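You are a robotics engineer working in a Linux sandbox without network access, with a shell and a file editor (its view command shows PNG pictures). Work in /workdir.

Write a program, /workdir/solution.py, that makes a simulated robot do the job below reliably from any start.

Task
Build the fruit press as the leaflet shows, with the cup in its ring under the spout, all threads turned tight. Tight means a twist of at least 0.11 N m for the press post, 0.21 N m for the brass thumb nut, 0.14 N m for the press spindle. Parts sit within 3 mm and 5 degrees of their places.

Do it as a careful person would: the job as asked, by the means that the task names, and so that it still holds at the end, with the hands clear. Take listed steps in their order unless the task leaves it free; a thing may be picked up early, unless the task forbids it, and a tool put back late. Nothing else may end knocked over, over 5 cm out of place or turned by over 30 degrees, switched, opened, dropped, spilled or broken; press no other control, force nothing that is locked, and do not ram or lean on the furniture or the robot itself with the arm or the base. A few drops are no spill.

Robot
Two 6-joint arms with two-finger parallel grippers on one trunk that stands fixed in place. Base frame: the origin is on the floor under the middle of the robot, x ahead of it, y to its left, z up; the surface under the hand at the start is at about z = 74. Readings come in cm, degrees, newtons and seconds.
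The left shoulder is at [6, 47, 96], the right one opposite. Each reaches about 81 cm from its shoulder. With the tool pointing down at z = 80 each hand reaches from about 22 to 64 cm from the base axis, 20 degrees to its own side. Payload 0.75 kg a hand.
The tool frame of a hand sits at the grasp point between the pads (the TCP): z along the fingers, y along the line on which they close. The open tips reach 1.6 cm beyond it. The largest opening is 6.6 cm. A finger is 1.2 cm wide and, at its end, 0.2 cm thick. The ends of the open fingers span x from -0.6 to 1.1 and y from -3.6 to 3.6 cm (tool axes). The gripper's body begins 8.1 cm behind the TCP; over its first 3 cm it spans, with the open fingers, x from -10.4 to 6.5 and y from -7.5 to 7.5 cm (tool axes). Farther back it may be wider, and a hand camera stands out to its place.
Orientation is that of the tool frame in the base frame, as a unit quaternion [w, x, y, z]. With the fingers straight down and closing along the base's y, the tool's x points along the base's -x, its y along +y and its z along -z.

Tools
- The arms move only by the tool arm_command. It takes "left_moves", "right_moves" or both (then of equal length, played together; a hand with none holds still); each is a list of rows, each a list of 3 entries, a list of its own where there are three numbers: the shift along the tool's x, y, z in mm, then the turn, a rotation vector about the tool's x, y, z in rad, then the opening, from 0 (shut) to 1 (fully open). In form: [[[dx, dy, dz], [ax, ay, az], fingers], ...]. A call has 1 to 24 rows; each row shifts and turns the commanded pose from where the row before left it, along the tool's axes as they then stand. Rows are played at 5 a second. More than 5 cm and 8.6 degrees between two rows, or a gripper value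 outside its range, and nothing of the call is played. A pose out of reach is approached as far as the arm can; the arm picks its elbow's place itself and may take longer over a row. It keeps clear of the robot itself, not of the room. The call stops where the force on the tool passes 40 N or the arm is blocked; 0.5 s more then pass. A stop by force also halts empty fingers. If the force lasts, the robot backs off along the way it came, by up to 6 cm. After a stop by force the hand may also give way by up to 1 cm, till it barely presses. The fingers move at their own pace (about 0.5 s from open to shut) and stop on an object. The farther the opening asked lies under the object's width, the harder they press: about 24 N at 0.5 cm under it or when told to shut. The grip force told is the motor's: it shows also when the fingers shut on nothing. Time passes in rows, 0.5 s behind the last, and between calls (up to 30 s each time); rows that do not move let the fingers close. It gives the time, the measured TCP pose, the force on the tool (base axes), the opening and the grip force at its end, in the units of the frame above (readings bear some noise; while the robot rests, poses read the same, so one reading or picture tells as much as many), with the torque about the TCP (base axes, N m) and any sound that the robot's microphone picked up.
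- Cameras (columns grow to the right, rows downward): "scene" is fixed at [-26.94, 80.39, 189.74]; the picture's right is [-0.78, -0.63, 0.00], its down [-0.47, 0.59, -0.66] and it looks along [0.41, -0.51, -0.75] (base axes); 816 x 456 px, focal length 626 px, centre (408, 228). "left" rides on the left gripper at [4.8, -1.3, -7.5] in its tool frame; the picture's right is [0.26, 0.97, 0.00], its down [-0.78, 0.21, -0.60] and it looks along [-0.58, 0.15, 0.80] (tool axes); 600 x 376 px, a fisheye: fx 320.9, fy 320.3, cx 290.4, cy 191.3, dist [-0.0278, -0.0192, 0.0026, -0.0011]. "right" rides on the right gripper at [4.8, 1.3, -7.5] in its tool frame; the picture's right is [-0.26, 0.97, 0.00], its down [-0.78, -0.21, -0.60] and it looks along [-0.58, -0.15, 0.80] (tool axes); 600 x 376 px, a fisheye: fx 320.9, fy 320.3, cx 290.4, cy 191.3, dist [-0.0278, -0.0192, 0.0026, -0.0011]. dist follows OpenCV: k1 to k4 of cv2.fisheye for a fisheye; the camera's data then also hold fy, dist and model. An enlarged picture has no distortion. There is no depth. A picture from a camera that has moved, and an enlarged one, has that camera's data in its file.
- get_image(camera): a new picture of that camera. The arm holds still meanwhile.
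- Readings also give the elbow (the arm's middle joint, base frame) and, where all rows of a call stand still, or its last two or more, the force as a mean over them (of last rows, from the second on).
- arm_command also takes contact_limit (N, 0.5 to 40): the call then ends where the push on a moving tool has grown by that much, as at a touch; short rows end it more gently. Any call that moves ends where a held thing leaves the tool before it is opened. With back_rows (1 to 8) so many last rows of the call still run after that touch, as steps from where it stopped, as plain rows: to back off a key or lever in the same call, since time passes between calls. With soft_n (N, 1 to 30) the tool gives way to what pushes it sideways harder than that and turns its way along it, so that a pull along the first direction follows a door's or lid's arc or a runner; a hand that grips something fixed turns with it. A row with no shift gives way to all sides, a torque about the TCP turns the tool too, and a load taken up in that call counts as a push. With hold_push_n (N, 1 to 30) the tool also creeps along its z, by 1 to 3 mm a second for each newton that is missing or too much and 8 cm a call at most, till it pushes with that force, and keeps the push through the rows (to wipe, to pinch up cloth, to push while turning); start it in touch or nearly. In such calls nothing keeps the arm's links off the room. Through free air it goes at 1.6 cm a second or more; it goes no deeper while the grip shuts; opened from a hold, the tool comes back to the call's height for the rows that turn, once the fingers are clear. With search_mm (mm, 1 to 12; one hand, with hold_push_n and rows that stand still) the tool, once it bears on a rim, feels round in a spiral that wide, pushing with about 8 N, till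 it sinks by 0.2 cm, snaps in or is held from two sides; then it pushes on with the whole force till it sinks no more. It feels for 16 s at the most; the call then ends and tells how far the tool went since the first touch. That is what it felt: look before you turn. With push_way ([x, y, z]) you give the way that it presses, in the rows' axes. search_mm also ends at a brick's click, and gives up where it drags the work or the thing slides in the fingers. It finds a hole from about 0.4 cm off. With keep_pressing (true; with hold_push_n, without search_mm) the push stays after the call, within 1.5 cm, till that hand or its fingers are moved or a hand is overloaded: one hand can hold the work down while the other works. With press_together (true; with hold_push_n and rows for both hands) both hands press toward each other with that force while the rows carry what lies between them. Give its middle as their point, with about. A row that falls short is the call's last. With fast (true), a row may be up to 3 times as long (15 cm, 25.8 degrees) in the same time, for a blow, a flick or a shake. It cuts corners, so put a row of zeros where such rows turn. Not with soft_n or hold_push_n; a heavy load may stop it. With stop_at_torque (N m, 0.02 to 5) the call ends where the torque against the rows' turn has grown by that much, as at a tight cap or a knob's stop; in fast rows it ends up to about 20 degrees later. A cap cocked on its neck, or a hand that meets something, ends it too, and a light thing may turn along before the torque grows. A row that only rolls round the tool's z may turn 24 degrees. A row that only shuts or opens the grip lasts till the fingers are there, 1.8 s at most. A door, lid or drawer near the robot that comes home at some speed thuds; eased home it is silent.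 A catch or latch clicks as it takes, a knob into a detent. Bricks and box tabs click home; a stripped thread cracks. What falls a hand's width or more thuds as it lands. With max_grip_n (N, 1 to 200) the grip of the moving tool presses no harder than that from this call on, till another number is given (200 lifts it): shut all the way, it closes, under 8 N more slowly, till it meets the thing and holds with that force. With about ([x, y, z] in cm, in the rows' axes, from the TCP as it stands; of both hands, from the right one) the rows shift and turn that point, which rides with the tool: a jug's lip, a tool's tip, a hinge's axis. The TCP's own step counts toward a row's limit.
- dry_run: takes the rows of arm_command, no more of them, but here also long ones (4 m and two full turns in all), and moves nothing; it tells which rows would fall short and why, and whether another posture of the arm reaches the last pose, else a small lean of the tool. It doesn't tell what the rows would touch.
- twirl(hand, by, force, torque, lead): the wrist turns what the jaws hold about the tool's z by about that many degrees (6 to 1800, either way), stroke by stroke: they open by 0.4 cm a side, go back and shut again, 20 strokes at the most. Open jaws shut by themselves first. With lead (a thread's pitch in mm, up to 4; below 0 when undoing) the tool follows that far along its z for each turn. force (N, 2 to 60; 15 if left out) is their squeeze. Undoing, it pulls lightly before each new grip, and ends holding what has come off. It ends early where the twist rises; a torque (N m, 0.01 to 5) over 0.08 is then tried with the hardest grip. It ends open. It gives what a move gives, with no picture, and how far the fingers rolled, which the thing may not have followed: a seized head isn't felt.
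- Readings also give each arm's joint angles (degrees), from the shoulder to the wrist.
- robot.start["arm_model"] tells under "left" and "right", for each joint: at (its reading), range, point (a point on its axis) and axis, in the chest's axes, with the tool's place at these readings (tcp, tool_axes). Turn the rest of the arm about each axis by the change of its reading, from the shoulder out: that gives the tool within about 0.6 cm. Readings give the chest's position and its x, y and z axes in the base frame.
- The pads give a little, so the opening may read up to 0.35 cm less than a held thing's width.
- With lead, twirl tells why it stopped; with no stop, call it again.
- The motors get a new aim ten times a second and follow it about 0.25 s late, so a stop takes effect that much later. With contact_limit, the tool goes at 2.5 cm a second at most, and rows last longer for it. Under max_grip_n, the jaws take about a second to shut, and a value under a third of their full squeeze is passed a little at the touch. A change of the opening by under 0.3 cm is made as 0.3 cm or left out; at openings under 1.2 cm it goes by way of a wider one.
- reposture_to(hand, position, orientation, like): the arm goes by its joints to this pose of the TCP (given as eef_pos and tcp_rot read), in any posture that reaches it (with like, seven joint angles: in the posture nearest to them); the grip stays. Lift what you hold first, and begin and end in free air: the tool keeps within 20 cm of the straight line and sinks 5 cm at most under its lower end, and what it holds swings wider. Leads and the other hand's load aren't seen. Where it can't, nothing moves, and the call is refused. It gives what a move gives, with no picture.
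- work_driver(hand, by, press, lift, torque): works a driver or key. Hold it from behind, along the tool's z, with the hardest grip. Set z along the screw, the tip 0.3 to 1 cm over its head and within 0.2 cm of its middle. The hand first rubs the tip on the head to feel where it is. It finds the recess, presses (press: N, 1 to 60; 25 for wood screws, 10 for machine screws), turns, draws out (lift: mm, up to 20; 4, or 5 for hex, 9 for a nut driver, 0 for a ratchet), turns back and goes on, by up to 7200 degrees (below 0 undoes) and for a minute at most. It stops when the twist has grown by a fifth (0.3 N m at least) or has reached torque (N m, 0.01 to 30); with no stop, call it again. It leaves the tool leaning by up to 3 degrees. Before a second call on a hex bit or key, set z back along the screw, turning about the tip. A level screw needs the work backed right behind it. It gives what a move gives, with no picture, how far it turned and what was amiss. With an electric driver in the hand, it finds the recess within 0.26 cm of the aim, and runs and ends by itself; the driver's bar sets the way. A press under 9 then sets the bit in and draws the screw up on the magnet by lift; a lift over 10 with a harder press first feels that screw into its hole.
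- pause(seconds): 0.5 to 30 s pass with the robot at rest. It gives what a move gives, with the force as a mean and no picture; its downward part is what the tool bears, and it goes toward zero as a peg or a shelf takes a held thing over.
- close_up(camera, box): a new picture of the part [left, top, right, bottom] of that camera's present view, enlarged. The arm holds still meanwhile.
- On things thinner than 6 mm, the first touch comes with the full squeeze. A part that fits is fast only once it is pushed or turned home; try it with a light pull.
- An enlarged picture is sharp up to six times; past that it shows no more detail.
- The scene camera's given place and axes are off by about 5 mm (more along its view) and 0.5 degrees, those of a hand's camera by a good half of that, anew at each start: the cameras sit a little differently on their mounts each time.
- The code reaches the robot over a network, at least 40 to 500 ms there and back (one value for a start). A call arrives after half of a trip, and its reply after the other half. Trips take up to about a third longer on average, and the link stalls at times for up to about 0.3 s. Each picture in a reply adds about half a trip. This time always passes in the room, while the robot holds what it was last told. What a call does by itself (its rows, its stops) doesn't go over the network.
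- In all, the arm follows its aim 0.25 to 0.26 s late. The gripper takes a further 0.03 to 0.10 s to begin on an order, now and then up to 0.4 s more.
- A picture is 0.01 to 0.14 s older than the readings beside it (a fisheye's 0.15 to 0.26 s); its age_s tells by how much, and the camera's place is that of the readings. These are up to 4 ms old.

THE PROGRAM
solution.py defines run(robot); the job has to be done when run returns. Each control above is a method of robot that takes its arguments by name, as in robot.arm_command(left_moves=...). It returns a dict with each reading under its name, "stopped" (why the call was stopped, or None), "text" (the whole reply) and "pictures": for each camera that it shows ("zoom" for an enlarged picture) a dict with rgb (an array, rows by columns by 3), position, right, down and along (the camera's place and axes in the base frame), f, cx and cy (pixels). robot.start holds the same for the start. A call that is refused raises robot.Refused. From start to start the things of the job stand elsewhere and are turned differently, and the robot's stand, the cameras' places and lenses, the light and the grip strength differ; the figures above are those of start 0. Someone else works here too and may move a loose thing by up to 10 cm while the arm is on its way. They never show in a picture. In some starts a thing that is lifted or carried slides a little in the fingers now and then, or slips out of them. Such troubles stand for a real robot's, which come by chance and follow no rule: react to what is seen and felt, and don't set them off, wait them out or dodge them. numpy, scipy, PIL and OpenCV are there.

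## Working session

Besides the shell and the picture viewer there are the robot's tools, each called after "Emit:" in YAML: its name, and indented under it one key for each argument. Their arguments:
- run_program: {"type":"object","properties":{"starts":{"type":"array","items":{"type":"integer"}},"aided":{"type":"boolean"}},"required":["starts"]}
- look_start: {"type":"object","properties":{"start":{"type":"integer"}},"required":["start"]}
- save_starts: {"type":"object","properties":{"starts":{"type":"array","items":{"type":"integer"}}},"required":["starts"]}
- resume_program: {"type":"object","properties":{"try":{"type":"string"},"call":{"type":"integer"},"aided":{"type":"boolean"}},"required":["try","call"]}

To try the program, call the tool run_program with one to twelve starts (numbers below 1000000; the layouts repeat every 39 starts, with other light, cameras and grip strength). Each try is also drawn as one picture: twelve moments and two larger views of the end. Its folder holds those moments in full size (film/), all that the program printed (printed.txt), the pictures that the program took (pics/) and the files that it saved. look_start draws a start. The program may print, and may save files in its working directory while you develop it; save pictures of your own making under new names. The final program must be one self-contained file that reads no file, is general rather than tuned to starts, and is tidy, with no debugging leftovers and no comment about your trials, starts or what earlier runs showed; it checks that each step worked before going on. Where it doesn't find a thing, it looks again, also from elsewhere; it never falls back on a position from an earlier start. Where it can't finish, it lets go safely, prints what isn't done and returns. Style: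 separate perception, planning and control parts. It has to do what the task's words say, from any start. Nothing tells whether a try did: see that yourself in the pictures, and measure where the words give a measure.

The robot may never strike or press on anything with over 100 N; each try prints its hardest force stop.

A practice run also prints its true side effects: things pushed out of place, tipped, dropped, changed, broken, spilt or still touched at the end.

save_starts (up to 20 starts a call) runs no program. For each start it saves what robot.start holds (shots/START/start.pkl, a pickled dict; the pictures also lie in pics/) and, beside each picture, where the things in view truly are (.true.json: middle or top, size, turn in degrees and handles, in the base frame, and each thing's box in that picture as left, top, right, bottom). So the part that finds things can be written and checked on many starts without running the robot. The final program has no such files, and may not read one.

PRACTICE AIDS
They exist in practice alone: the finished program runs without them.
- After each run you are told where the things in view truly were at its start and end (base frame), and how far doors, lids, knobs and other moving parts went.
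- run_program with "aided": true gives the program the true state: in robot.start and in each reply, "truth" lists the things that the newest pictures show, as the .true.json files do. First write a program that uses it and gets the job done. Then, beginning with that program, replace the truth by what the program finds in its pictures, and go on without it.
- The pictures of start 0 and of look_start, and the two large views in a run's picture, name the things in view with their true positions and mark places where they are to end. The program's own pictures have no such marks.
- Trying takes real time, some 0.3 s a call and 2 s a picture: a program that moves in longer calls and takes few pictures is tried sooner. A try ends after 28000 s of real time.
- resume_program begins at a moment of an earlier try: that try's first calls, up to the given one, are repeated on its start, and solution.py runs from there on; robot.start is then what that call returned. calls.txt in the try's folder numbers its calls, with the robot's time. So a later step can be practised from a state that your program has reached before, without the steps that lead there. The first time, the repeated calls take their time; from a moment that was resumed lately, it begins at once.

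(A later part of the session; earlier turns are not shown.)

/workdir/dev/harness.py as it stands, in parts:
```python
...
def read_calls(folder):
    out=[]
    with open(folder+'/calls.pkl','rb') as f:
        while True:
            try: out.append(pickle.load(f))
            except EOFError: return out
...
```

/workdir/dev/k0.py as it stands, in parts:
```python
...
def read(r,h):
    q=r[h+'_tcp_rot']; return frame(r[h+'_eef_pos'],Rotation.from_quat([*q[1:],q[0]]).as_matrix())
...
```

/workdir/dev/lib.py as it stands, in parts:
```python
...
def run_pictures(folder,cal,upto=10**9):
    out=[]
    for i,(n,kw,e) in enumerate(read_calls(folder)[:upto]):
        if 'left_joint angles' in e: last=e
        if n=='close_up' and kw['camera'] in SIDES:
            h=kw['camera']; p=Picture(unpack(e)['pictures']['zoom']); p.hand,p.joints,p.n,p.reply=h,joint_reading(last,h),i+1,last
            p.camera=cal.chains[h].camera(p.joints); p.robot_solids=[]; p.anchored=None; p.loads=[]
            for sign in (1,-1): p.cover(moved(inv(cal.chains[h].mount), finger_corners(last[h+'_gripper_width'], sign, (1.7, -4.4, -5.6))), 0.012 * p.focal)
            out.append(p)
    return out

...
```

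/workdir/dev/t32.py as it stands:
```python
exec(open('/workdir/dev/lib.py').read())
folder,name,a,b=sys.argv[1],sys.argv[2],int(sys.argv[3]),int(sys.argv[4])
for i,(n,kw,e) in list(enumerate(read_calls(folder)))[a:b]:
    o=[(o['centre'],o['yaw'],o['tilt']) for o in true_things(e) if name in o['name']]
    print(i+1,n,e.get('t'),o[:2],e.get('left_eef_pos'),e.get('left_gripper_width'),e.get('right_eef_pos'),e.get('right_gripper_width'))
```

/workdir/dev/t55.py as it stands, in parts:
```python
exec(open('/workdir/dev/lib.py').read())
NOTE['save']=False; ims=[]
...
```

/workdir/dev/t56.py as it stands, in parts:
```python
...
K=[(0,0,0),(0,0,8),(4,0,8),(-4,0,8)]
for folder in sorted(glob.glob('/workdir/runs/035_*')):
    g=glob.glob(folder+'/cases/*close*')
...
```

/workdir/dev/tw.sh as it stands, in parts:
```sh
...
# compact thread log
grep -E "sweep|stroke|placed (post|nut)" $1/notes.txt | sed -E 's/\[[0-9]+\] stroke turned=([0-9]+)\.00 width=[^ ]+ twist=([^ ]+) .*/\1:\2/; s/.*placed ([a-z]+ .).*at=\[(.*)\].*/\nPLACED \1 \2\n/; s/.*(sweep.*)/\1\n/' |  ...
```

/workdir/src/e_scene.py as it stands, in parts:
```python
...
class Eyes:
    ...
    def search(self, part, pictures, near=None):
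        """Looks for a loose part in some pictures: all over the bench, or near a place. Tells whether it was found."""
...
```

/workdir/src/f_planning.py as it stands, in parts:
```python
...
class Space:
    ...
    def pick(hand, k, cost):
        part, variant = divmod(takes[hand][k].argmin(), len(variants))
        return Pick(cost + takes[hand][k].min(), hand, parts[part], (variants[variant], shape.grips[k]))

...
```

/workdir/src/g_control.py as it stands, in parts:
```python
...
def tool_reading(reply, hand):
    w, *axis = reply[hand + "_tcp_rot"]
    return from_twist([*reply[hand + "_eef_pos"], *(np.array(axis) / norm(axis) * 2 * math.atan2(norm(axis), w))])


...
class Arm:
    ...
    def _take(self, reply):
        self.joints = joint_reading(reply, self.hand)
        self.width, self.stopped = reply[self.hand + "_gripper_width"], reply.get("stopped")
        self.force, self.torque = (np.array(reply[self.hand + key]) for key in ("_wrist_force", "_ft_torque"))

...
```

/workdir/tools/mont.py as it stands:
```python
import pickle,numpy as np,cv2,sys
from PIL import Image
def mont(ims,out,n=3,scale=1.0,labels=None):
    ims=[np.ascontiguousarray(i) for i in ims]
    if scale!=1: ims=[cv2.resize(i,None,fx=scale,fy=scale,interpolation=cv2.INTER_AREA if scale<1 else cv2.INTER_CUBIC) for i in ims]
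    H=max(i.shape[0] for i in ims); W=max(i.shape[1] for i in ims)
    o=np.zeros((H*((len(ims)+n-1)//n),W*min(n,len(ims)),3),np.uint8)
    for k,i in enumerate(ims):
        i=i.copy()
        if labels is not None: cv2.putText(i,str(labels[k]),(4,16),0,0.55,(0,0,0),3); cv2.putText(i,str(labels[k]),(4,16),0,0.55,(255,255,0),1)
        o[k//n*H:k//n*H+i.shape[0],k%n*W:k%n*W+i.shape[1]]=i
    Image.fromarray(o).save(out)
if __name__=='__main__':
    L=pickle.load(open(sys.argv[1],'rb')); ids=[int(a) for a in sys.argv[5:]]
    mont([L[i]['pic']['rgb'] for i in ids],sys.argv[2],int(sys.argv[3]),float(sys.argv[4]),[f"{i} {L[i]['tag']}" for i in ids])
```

```bash
cd /workdir; export OMP_NUM_THREADS=1 OPENBLAS_NUM_THREADS=1; cat > dev/t57.py <<'E'
exec(open('/workdir/dev/lib.py').read())
import re
for f in sorted(sum((glob.glob('/workdir/runs/'+a) for a in sys.argv[2:]),[])):
    if not os.path.exists(f+'/notes.txt'): continue
    L=read_calls(f); pick=None
    for l in open(f+'/notes.txt'):
        m=re.match(r'\[(\d+)\] pick (.*) (left|right) cost=(\S+) .*tilt=(\S+)',l)
        if m: pick=m.groups()
        m=re.match(r'\[(\d+)\] closed (.*) width=(\S+)',l)
        if m and pick and re.search(sys.argv[1],m[2]) and int(m[1])<len(L):
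            n=int(m[1]); h=pick[2]; a,b=L[n-1][2],L[n][2]
            if h+'_eef_pos' in b: print(f[-11:],n,m[2],h,'tilt',pick[4],'cost',pick[3],'moved',np.subtract(b[h+'_eef_pos'],a[h+'_eef_pos']),'w',a[h+'_gripper_width'],b[h+'_gripper_width'],'F',b[h+'_wrist_force'],re.search(r'error=\[(.*)\]',l)[1])
E
python dev/t57.py 'post|nut' '036_*' '033_*' '032_*' | cut -c1-175
```

```text
032_start21 71 post 2 left tilt 40.00 cost 0.78 moved [-0.09 -0.02  2.27] w 1.72 1.72 F [0.4, -0.5, -4.0] -0.01 -0.04 -0.06  0.04  0.03  0.18
032_start21 145 post 1 right tilt 19.82 cost 0.14 moved [-0.31 -0.06  2.44] w 1.72 1.72 F [0.4, -0.4, -4.5]  0.01  0.05  0.01 -0.1   0.11 -0.21
032_start23 79 post 2 left tilt 40.00 cost 0.58 moved [0.03 0.06 1.87] w 1.72 1.72 F [0.2, -1.0, -4.4]  0.06 -0.08 -0.11 -0.05  0.19 -0.13
032_start23 156 post 1 right tilt 9.90 cost 0.04 moved [-0.16  0.04  2.46] w 1.72 1.72 F [0.6, 0.8, -5.1] -0.06  0.02  0.04  0.18 -0.06 -0.11
032_start26 78 post 2 left tilt 40.00 cost 0.58 moved [-0.18  0.23  2.07] w 1.71 1.73 F [0.4, -0.3, -5.3] -0.08  0.01 -0.02  0.09 -0.04 -0.2 
032_start26 155 post 1 right tilt 29.87 cost 0.32 moved [-0.08  0.06  2.23] w 1.71 1.71 F [0.1, 1.0, -3.7]  0.01 -0.1  -0.1   0.16 -0.12  0.12
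032_start26 245 nut 2 left tilt 60.00 cost 4.02 moved [0.02 0.09 2.59] w 2.86 2.86 F [1.7, -3.5, -4.8] -0.    0.14 -0.01 -0.13  0.04  0.1 
032_start26 328 nut 1 right tilt 29.82 cost 0.76 moved [-0.02  0.03  2.87] w 2.84 2.84 F [1.6, 0.5, -2.1] -0.11 -0.12 -0.1  -0.05  0.18 -0.3 
033_start21 73 post 2 left tilt 40.00 cost 0.78 moved [-0.1  -0.01  2.05] w 1.72 1.72 F [1.3, -1.6, -4.5]  0.01 -0.    0.03 -0.    0.02  0.17
033_start21 194 post 1 right tilt 19.85 cost 0.14 moved [-0.06 -0.05  2.4 ] w 1.72 1.72 F [1.3, 0.0, -5.7] -0.15  0.   -0.06 -0.06 -0.23  0.08
033_start21 345 nut 2 right tilt 64.86 cost 3.87 moved [ 0.19 -0.48  2.61] w 2.86 2.86 F [1.3, 3.3, -2.8] -0.03  0.12 -0.42 -0.39 -0.67  0.65
033_start21 449 nut 1 right tilt 19.95 cost 0.45 moved [-0.08 -0.05  2.73] w 2.88 2.88 F [0.2, 0.2, -3.5] -0.02 -0.13 -0.07  0.28  0.06  0.1 
033_start23 83 post 2 left tilt 40.00 cost 0.58 moved [-0.02  0.05  2.38] w 1.72 1.72 F [-0.1, -0.1, -4.0] -0.02  0.05 -0.08 -0.2   0.13  0.09
033_start23 199 post 1 right tilt 9.93 cost 0.04 moved [-0.2  -0.06  2.67] w 1.72 1.72 F [0.8, 0.8, -5.2]  0.07 -0.05 -0.06 -0.27  0.32  0.21
033_start26 77 post 2 left tilt 40.00 cost 0.58 moved [0.   0.12 2.1 ] w 1.71 1.73 F [0.0, -1.5, -4.2]  0.04  0.   -0.04  0.14  0.17 -0.02
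033_start26 181 post 1 right tilt 29.88 cost 0.32 moved [-0.14  0.04  2.36] w 1.71 1.71 F [0.6, 0.1, -3.8] -0.05 -0.02 -0.11 -0.07 -0.01 -0.46
033_start26 327 nut 2 left tilt 60.02 cost 4.05 moved [-0.17  0.08  2.51] w 2.84 2.84 F [2.1, -3.8, -5.1]  0.01 -0.07 -0.11  0.15  0.14 -0.05
033_start26 499 nut 1 right tilt 29.86 cost 0.76 moved [0.02 0.16 2.68] w 2.84 2.84 F [-0.1, 0.0, -2.4]  0.03 -0.08  0.13 -0.02 -0.21  0.32
/036_start0 94 post 1 left tilt 30.01 cost 0.34 moved [-0.06 -0.2   2.94] w 1.74 1.74 F [0.9, -0.7, -4.4] -0.04 -0.19 -0.    0.03  0.02 -0.05
/036_start0 254 post 2 right tilt 9.99 cost 0.04 moved [-0.1   0.06  2.7 ] w 1.74 1.74 F [0.5, -0.1, -4.6] -0.05 -0.08 -0.   -0.2  -0.05  0.01
/036_start0 396 nut 1 left tilt 44.81 cost 1.45 moved [-0.12 -0.26  2.99] w 2.91 2.91 F [2.3, -7.2, -4.0] -0.12 -0.11 -0.02 -0.21 -0.14  0.19
/036_start0 581 nut 2 right tilt 14.78 cost 0.31 moved [-0.2   0.01  2.9 ] w 2.87 2.87 F [0.3, -1.7, -3.6]  0.09  0.02 -0.13 -0.16 -0.01 -0.15
036_start11 96 post 1 left tilt 59.88 cost 1.76 moved [-0.2   0.05  0.07] w 1.72 1.74 F [5.3, -10.8, -9.6] -0.17 -0.06 -0.06 -0.18 -0.01 -0.  
036_start16 107 post 1 left tilt 49.91 cost 0.89 moved [ 0.07 -0.15  2.86] w 1.72 1.72 F [0.7, -1.7, -4.3]  0.18  0.    0.01  0.15 -0.01 -0.02
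036_start16 260 post 2 right tilt 29.93 cost 0.32 moved [0.01 0.02 2.73] w 1.72 1.72 F [1.3, -0.2, -5.1] -0.04 -0.    0.05 -0.11  0.1  -0.15
036_start16 406 nut 1 right tilt 29.69 cost 0.76 moved [ 0.09 -0.21  2.71] w 2.9 2.9 F [1.2, 1.8, -2.6]  0.06  0.01 -0.18  0.16 -0.11 -0.11
036_start19 92 post 2 right tilt 39.90 cost 0.58 moved [0.03 0.3  2.85] w 1.71 1.71 F [0.4, 0.1, -4.8]  0.04 -0.04 -0.13 -0.11 -0.13 -0.06
036_start19 251 post 1 right tilt 9.92 cost 0.04 moved [-0.16 -0.03  2.64] w 1.75 1.75 F [0.6, 0.7, -5.2] 0.07 0.   0.05 0.22 0.3  0.14
036_start19 438 nut 1 right tilt 39.92 cost 1.22 moved [ 0.06 -0.08  2.74] w 2.89 2.89 F [1.6, 1.6, -3.5]  0.02 -0.02 -0.01  0.19 -0.03  0.  
036_start19 636 nut 2 right tilt 9.72 cost 0.20 moved [-0.22 -0.09  2.82] w 2.89 2.89 F [1.3, -0.3, -3.7]  0.01  0.1  -0.06 -0.3  -0.17 -0.07
036_start21 96 post 1 left tilt 40.00 cost 0.70 moved [ 0.1  -0.09  2.78] w 1.72 1.72 F [1.4, -0.2, -4.8]  0.04  0.02  0.02 -0.11  0.15  0.07
036_start21 231 post 2 right tilt 19.88 cost 0.14 moved [0.02 0.16 2.77] w 1.72 1.72 F [0.3, -0.6, -5.1] -0.05  0.08 -0.08  0.1   0.27  0.11
036_start23 105 post 1 left tilt 40.07 cost 0.59 moved [ 0.22 -0.07  2.81] w 1.72 1.72 F [-0.4, -1.3, -4.5] -0.01  0.04  0.01  0.08  0.19 -0.08
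036_start23 263 post 2 right tilt 9.71 cost 0.04 moved [-0.01 -0.03  2.67] w 1.72 1.72 F [0.4, -0.7, -4.1] -0.03 -0.02  0.02  0.02  0.11 -0.22
036_start23 402 nut 2 right tilt 59.92 cost 1.76 moved [-0.16  0.14  2.57] w 2.9 2.9 F [3.1, -0.1, -3.6]  0.02  0.08  0.03  0.04 -0.23  0.2 
036_start23 591 nut 1 right tilt 14.67 cost 0.31 moved [0.2  0.   2.86] w 2.85 2.85 F [0.5, 0.6, -3.0]  0.06  0.13  0.   -0.3  -0.23 -0.13
036_start25 97 post 1 left tilt 29.95 cost 0.34 moved [ 0.13 -0.23  2.76] w 1.72 1.72 F [1.0, -1.0, -4.7] -0.01 -0.07  0.16  0.15  0.05  0.03
036_start25 252 post 2 right tilt 19.97 cost 0.14 moved [ 0.03 -0.05  2.72] w 1.72 1.72 F [0.3, -0.6, -4.6] -0.07 -0.04 -0.01  0.13 -0.04  0.09
036_start25 408 nut 1 left tilt 39.86 cost 1.37 moved [-0.02 -0.14  2.86] w 2.92 2.92 F [0.1, -0.4, -3.2] 0.04 0.09 0.02 0.14 0.1  0.12
036_start25 561 nut 2 right tilt 19.68 cost 0.52 moved [0.09 0.09 2.57] w 2.92 2.92 F [0.9, -0.2, -3.3]  0.08  0.01  0.04  0.08 -0.11  0.14
036_start26 101 post 1 left tilt 39.89 cost 0.60 moved [ 0.25 -0.34  3.32] w 1.73 0.67 F [-0.7, 0.8, -4.4] -0.   -0.09 -0.   -0.11 -0.16 -0.15
036_start26 113 post 2 right tilt 29.86 cost 0.32 moved [ 0.01 -0.04  2.7 ] w 1.71 1.71 F [0.7, -0.5, -4.9]  0.14  0.07  0.08 -0.07  0.16 -0.18
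036_start29 105 post 1 left tilt 20.00 cost 0.23 moved [ 0.03 -0.1   2.71] w 1.73 1.73 F [0.2, -1.2, -4.4]  0.07  0.06  0.05 -0.15  0.17  0.01
036_start29 257 post 2 right tilt 19.88 cost 0.14 moved [-0.03  0.13  2.75] w 1.73 1.73 F [0.0, 0.4, -5.2] -0.03 -0.01 -0.02  0.22 -0.14 -0.14
036_start29 434 nut 1 left tilt 35.09 cost 0.94 moved [ 0.01 -0.08  2.88] w 2.87 2.87 F [1.1, -1.7, -2.7] -0.03  0.09 -0.08  0.04  0.11 -0.13
036_start29 611 nut 2 right tilt 19.58 cost 0.45 moved [-0.1   0.17  2.94] w 2.92 2.92 F [-0.7, -0.3, -3.3] -0.06  0.11 -0.05 -0.46 -0.11 -0.04
036_start34 92 post 1 left tilt 19.90 cost 0.16 moved [ 0.07 -0.09  2.89] w 1.7 1.7 F [0.4, -0.5, -4.1] -0.03 -0.02  0.09 -0.23  0.25  0.04
036_start34 238 post 2 right tilt 19.87 cost 0.14 moved [0.06 0.02 2.87] w 1.7 1.7 F [1.2, 1.1, -4.7] -0.07 -0.07 -0.04 -0.01 -0.09 -0.12
/036_start8 101 post 1 left tilt 49.85 cost 0.88 moved [ 0.12 -0.28  3.02] w 1.71 1.71 F [1.0, -0.6, -4.7]  0.03  0.12  0.11 -0.31  0.06  0.07
/036_start8 326 post 2 right tilt 19.87 cost 0.14 moved [-0.1   0.1   2.76] w 1.71 1.71 F [0.8, 0.6, -4.6]  0.05  0.05 -0.02 -0.07 -0.13 -0.05
/036_start8 464 nut 1 right tilt 64.81 cost 2.60 moved [ 0.15 -0.25  2.59] w 2.87 2.87 F [2.5, 3.0, -3.4] -0.04  0.15 -0.07 -0.49  0.02  0.04
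/036_start8 662 nut 2 right tilt 19.96 cost 0.48 moved [ 0.04 -0.05  2.64] w 2.91 2.91 F [0.0, 0.2, -3.1]  0.1  -0.05 -0.07 -0.02 -0.38 -0.11
```

```bash
cd /workdir; sed -n '/pick ram/,$p' runs/036_start36/notes.txt | cut -c1-170;  python dev/t32.py runs/036_start36 "ram" 72 90 | cut -c1-200; for s in 16 0; do echo == $s; sed -n '/measure spindle/,/pick cup/p' runs/036_start$s/notes.txt | grep -v 'side view' | grep -v 'measure spindle left' | sed 's/force=.*//' | cut -c1-140 | head -50; done
```

```text
[66] pick ram left cost=0.43 width=2.90 at=[ 0.11  0.   10.14] tilt=34.95
[68] locate ram support=0.10 seen=163 err=[ 0.03 -0.09 -0.02 -0.14 -0.06 -0.  ]
[72] search ram support=0.70 at=[68.54  5.61 73.9 ] yaw=-0.00 lean=0.08
[72] pick ram left cost=2.10 width=2.90 at=[-0.17  0.   10.2 ] tilt=59.93
[75] locate ram support=0.69 seen=133 err=[ 0.01  0.02  0.    0.01  0.07 -0.  ]
[77] approach 0 off=0.18 miss=[0.03 0.12 0.13] force=[-3.2  3.8  2.4]
[78] closed ram width=2.88 wanted=2.90 error=[ 0.1  -0.13 -0.08 -0.14  0.11  0.25] grip=32.10
[79] seat ram cost=0.60 seat=0
[79] side view merit=25.62 stay=False sight=[  3.28 -20.78  11.86] across=0.66
[85] anchor left support=0.86 seen=140 err=[ 0.   -0.01  0.01 -0.06 -0.02 -0.06]
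[86] anchor right support=0.83 seen=414 err=[-0.25 -0.19  0.08 -0.25  0.14  0.06]
[86] measure ram left support=0.34 seen=219 err=[ -2.82  -2.61   0.38 -13.82  14.99   0.02]
[86] measure ram right support=0.34 seen=219 err=[ -2.82  -2.61   0.38 -13.82  14.99   0.02]
73 arm_command 188.2 [([68.7, 5.6, 79.6], 148.0, 0)] [59.7, 6.05, 94.06] 4.0 [29.84, -40.91, 118.0] 6.6
74 arm_command 191.4 [([68.7, 5.6, 79.6], 148.0, 0)] [63.83, 7.34, 87.02] 4.0 [29.84, -40.91, 118.0] 6.6
75 close_up None [([68.7, 5.6, 79.6], 148.0, 0)] None None None None
76 arm_command 193.5 [([68.7, 5.6, 79.6], 148.0, 0)] [66.43, 6.25, 85.22] 4.0 [29.84, -40.92, 118.0] 6.6
77 arm_command 195.0 [([68.7, 5.6, 79.6], 148.0, 0)] [67.92, 5.96, 84.52] 4.0 [29.83, -40.92, 118.01] 6.6
78 arm_command 196.0 [([68.7, 5.7, 79.7], 149.0, 0)] [67.96, 5.95, 84.56] 2.88 [29.83, -40.92, 118.01] 6.6
79 arm_command 198.0 [([68.8, 5.7, 82.4], 148.0, 0)] [68.02, 5.97, 87.32] 2.88 [29.83, -40.92, 118.01] 6.6
80 arm_command 202.0 [([68.9, 5.7, 82.8], 148.0, 0)] [68.08, 5.96, 87.64] 2.88 [46.31, -7.12, 103.31] 6.6
81 arm_command 206.2 [([65.4, 6.2, 90.8], -173.0, 55)] [65.11, 9.95, 93.96] 2.88 [46.35, -7.06, 103.33] 6.6
82 arm_command 210.4 [([61.4, 6.4, 91.1], -105.0, 67)] [58.68, 10.0, 93.92] 2.88 [46.36, -7.04, 103.3] 6.6
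83 arm_command 214.4 [([52.2, 4.7, 90.5], 5.0, 45)] [49.98, 7.28, 94.63] 2.87 [46.37, -7.03, 103.28] 6.6
84 arm_command 218.5 [([39.6, 3.4, 97.5], 38.0, 22)] [41.34, 5.47, 102.07] 2.87 [46.4, -7.02, 103.27] 6.6
85 close_up None [([39.6, 3.4, 97.5], 38.0, 23)] None None None None
86 close_up None [([39.6, 3.4, 97.5], 38.0, 22)] None None None None
== 16
[647] measure spindle right support=0.60 seen=151 err=[-0.08  0.01  0.04 -0.1   0.15 -1.52]
[648] approach 0 off=0.29 miss=[0.29 0.04 0.05] 
[649] approach 1 off=0.26 miss=[0.1  0.24 0.42] 
[650] approach 2 off=0.27 miss=[-0.23  0.14  0.53] 
[651] approach 3 off=0.10 miss=[-0.1  -0.    0.16] 
[652] approach 4 off=0.10 miss=[0.09 0.04 0.87] 
[653] pushed goal=-0.45 at=[ 0.04 -0.01  0.32 -0.02 -0.46 -0.08] 
[656] anchor left support=0.57 seen=132 err=[-0.39  0.07 -0.04  0.01  0.2  -0.38]
[657] anchor right support=0.73 seen=131 err=[-0.03  0.08 -0.02  0.08  0.22  0.21]
[657] measure spindle right support=0.58 seen=151 err=[-0.03  0.02 -0.    0.06 -0.13 -0.14]
[658] approach 0 off=0.14 miss=[0.05 0.13 0.56] 
[659] approach 1 off=0.18 miss=[-0.06  0.17  0.35] 
[660] approach 2 off=0.06 miss=[0.04 0.04 0.46] 
[661] pushed goal=-0.45 at=[ 0.18 -0.01  0.37  0.27 -0.62  0.08] 
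[665] anchor left support=0.66 seen=229 err=[-0.1  -0.14  0.01 -0.23  0.32 -0.19]
[666] anchor right support=0.75 seen=128 err=[ 0.05  0.07 -0.01  0.06  0.09  0.2 ]
[666] measure spindle right support=0.66 seen=145 err=[-0.06 -0.02 -0.01 -0.28  0.17  0.26]
[667] approach 0 off=0.38 miss=[-0.01  0.38  0.32] 
[668] approach 1 off=0.12 miss=[-0.1   0.06  0.33] 
[669] approach 2 off=0.07 miss=[-0.07  0.02  0.52] 
[670] pushed goal=-0.45 at=[ 0.11 -0.06  0.32 -0.05 -0.56  0.23] 
[674] anchor left support=0.75 seen=238 err=[-0.03  0.04  0.   -0.02  0.21 -0.06]
[675] anchor right support=0.75 seen=126 err=[-0.04  0.07 -0.01  0.12  0.2   0.2 ]
[675] measure spindle right support=0.65 seen=138 err=[ 0.06 -0.03 -0.01 -0.22  0.1   0.06]
[676] approach 0 off=0.32 miss=[0.12 0.29 0.66] 
[677] approach 1 off=0.34 miss=[ 0.31 -0.14  0.92] 
[678] approach 2 off=0.30 miss=[-0.25  0.15  0.31] 
[679] approach 3 off=0.11 miss=[-0.02  0.1   0.72] 
[680] approach 4 off=0.12 miss=[-0.11 -0.01 -0.02] 
[681] approach 5 off=0.10 miss=[0.07 0.07 0.85] 
[682] pushed goal=-0.45 at=[ 0.03  0.05  0.16  0.24 -0.07 -0.  ] 
[686] anchor left support=0.67 seen=223 err=[-0.03  0.11  0.08  0.04  0.29  0.14]
[687] anchor right support=0.77 seen=134 err=[0.02 0.1  0.   0.1  0.15 0.17]
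[687] measure spindle right support=0.74 seen=143 err=[-0.05  0.01 -0.01 -0.02 -0.04  1.83]
[688] approach 0 off=0.41 miss=[-0.09  0.39  0.91] 
[689] approach 1 off=0.07 miss=[0.04 0.05 0.55] 
[690] pushed goal=-0.45 at=[ 0.21 -0.12  0.19 -0.1  -0.42  0.46] 
[694] anchor left support=0.71 seen=118 err=[ 0.06  0.17 -0.14  0.22 -0.01  0.25]
[695] anchor right support=0.74 seen=124 err=[-0.    0.09 -0.03  0.08  0.17  0.21]
[695] measure spindle right support=0.61 seen=150 err=[ 0.01  0.    0.04  0.57  0.03 -0.82]
[696] approach 0 off=0.39 miss=[0.02 0.39 0.61] 
[697] approach 1 off=0.38 miss=[0.38 0.03 0.62] 
[698] approach 2 off=0.24 miss=[-0.21  0.12  0.79] 
[699] approach 3 off=0.15 miss=[-0.14 -0.05 -0.05] 
[700] approach 4 off=0.15 miss=[-0.14 -0.06  0.54] 
[701] approach 5 off=0.20 miss=[ 0.1  -0.17  0.52] 
[702] pushed goal=-0.45 at=[ 0.02 -0.04  0.33  0.03 -0.31 -0.18] 
== 0
[751] measure spindle right support=0.45 seen=227 err=[ 0.52  0.7  -0.37  1.46 -0.51 -0.73]
[751] measure spindle right support=0.45 seen=227 err=[ 0.52  0.7  -0.37  1.46 -0.51 -0.73]
[751] measure spindle right support=0.48 seen=226 err=[ 0.07  0.03  0.    0.29 -0.49 -0.92]
[751] measure spindle right support=0.48 seen=226 err=[ 0.07  0.03  0.    0.29 -0.49 -0.92]
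[751] pick spindle right cost=4.39 width=1.40 at=[ 0.03 -0.13  5.33] tilt=29.30
[753] locate spindle support=0.53 seen=83 err=[-0.13 -0.03  0.04 -1.28 -0.01  0.07]
[755] approach 0 off=0.19 miss=[ 0.12 -0.13 -0.07] 
[756] closed spindle width=1.27 wanted=1.40 error=[-0.08 -0.15  0.07  0.29  0.15 -0.11] grip=24.40
[757] seat spindle cost=1.80 seat=7
[761] anchor left support=0.76 seen=134 err=[ 0.23 -0.07  0.02 -0.07  0.08 -0.09]
[762] anchor right support=0.71 seen=16 err=[ 0.03 -0.04  0.15 -0.03 -0.01 -0.01]
[762] measure spindle right support=0.63 seen=121 err=[-0.08  0.36 -0.25  1.14  0.49  0.91]
[763] approach 0 off=0.10 miss=[ 0.1  -0.01  0.37] 
[764] pushed goal=-0.45 at=[-0.1  -0.14 -0.09 -0.84 -0.46 -0.07] 
[769] anchor left support=0.52 seen=204 err=[ 0.23 -0.08 -0.09 -0.06  0.1  -0.06]
[770] anchor right support=0.33 seen=95 err=[ 0.07  0.05  0.07 -0.13  0.13  0.03]
[770] measure spindle right support=0.35 seen=146 err=[-0.11 -0.85 -0.45 -7.81 -5.41 -2.05]
[770] pick cup left cost=0.00 width=5.45 at=[0.  0.  2.5] tilt=0.22
```

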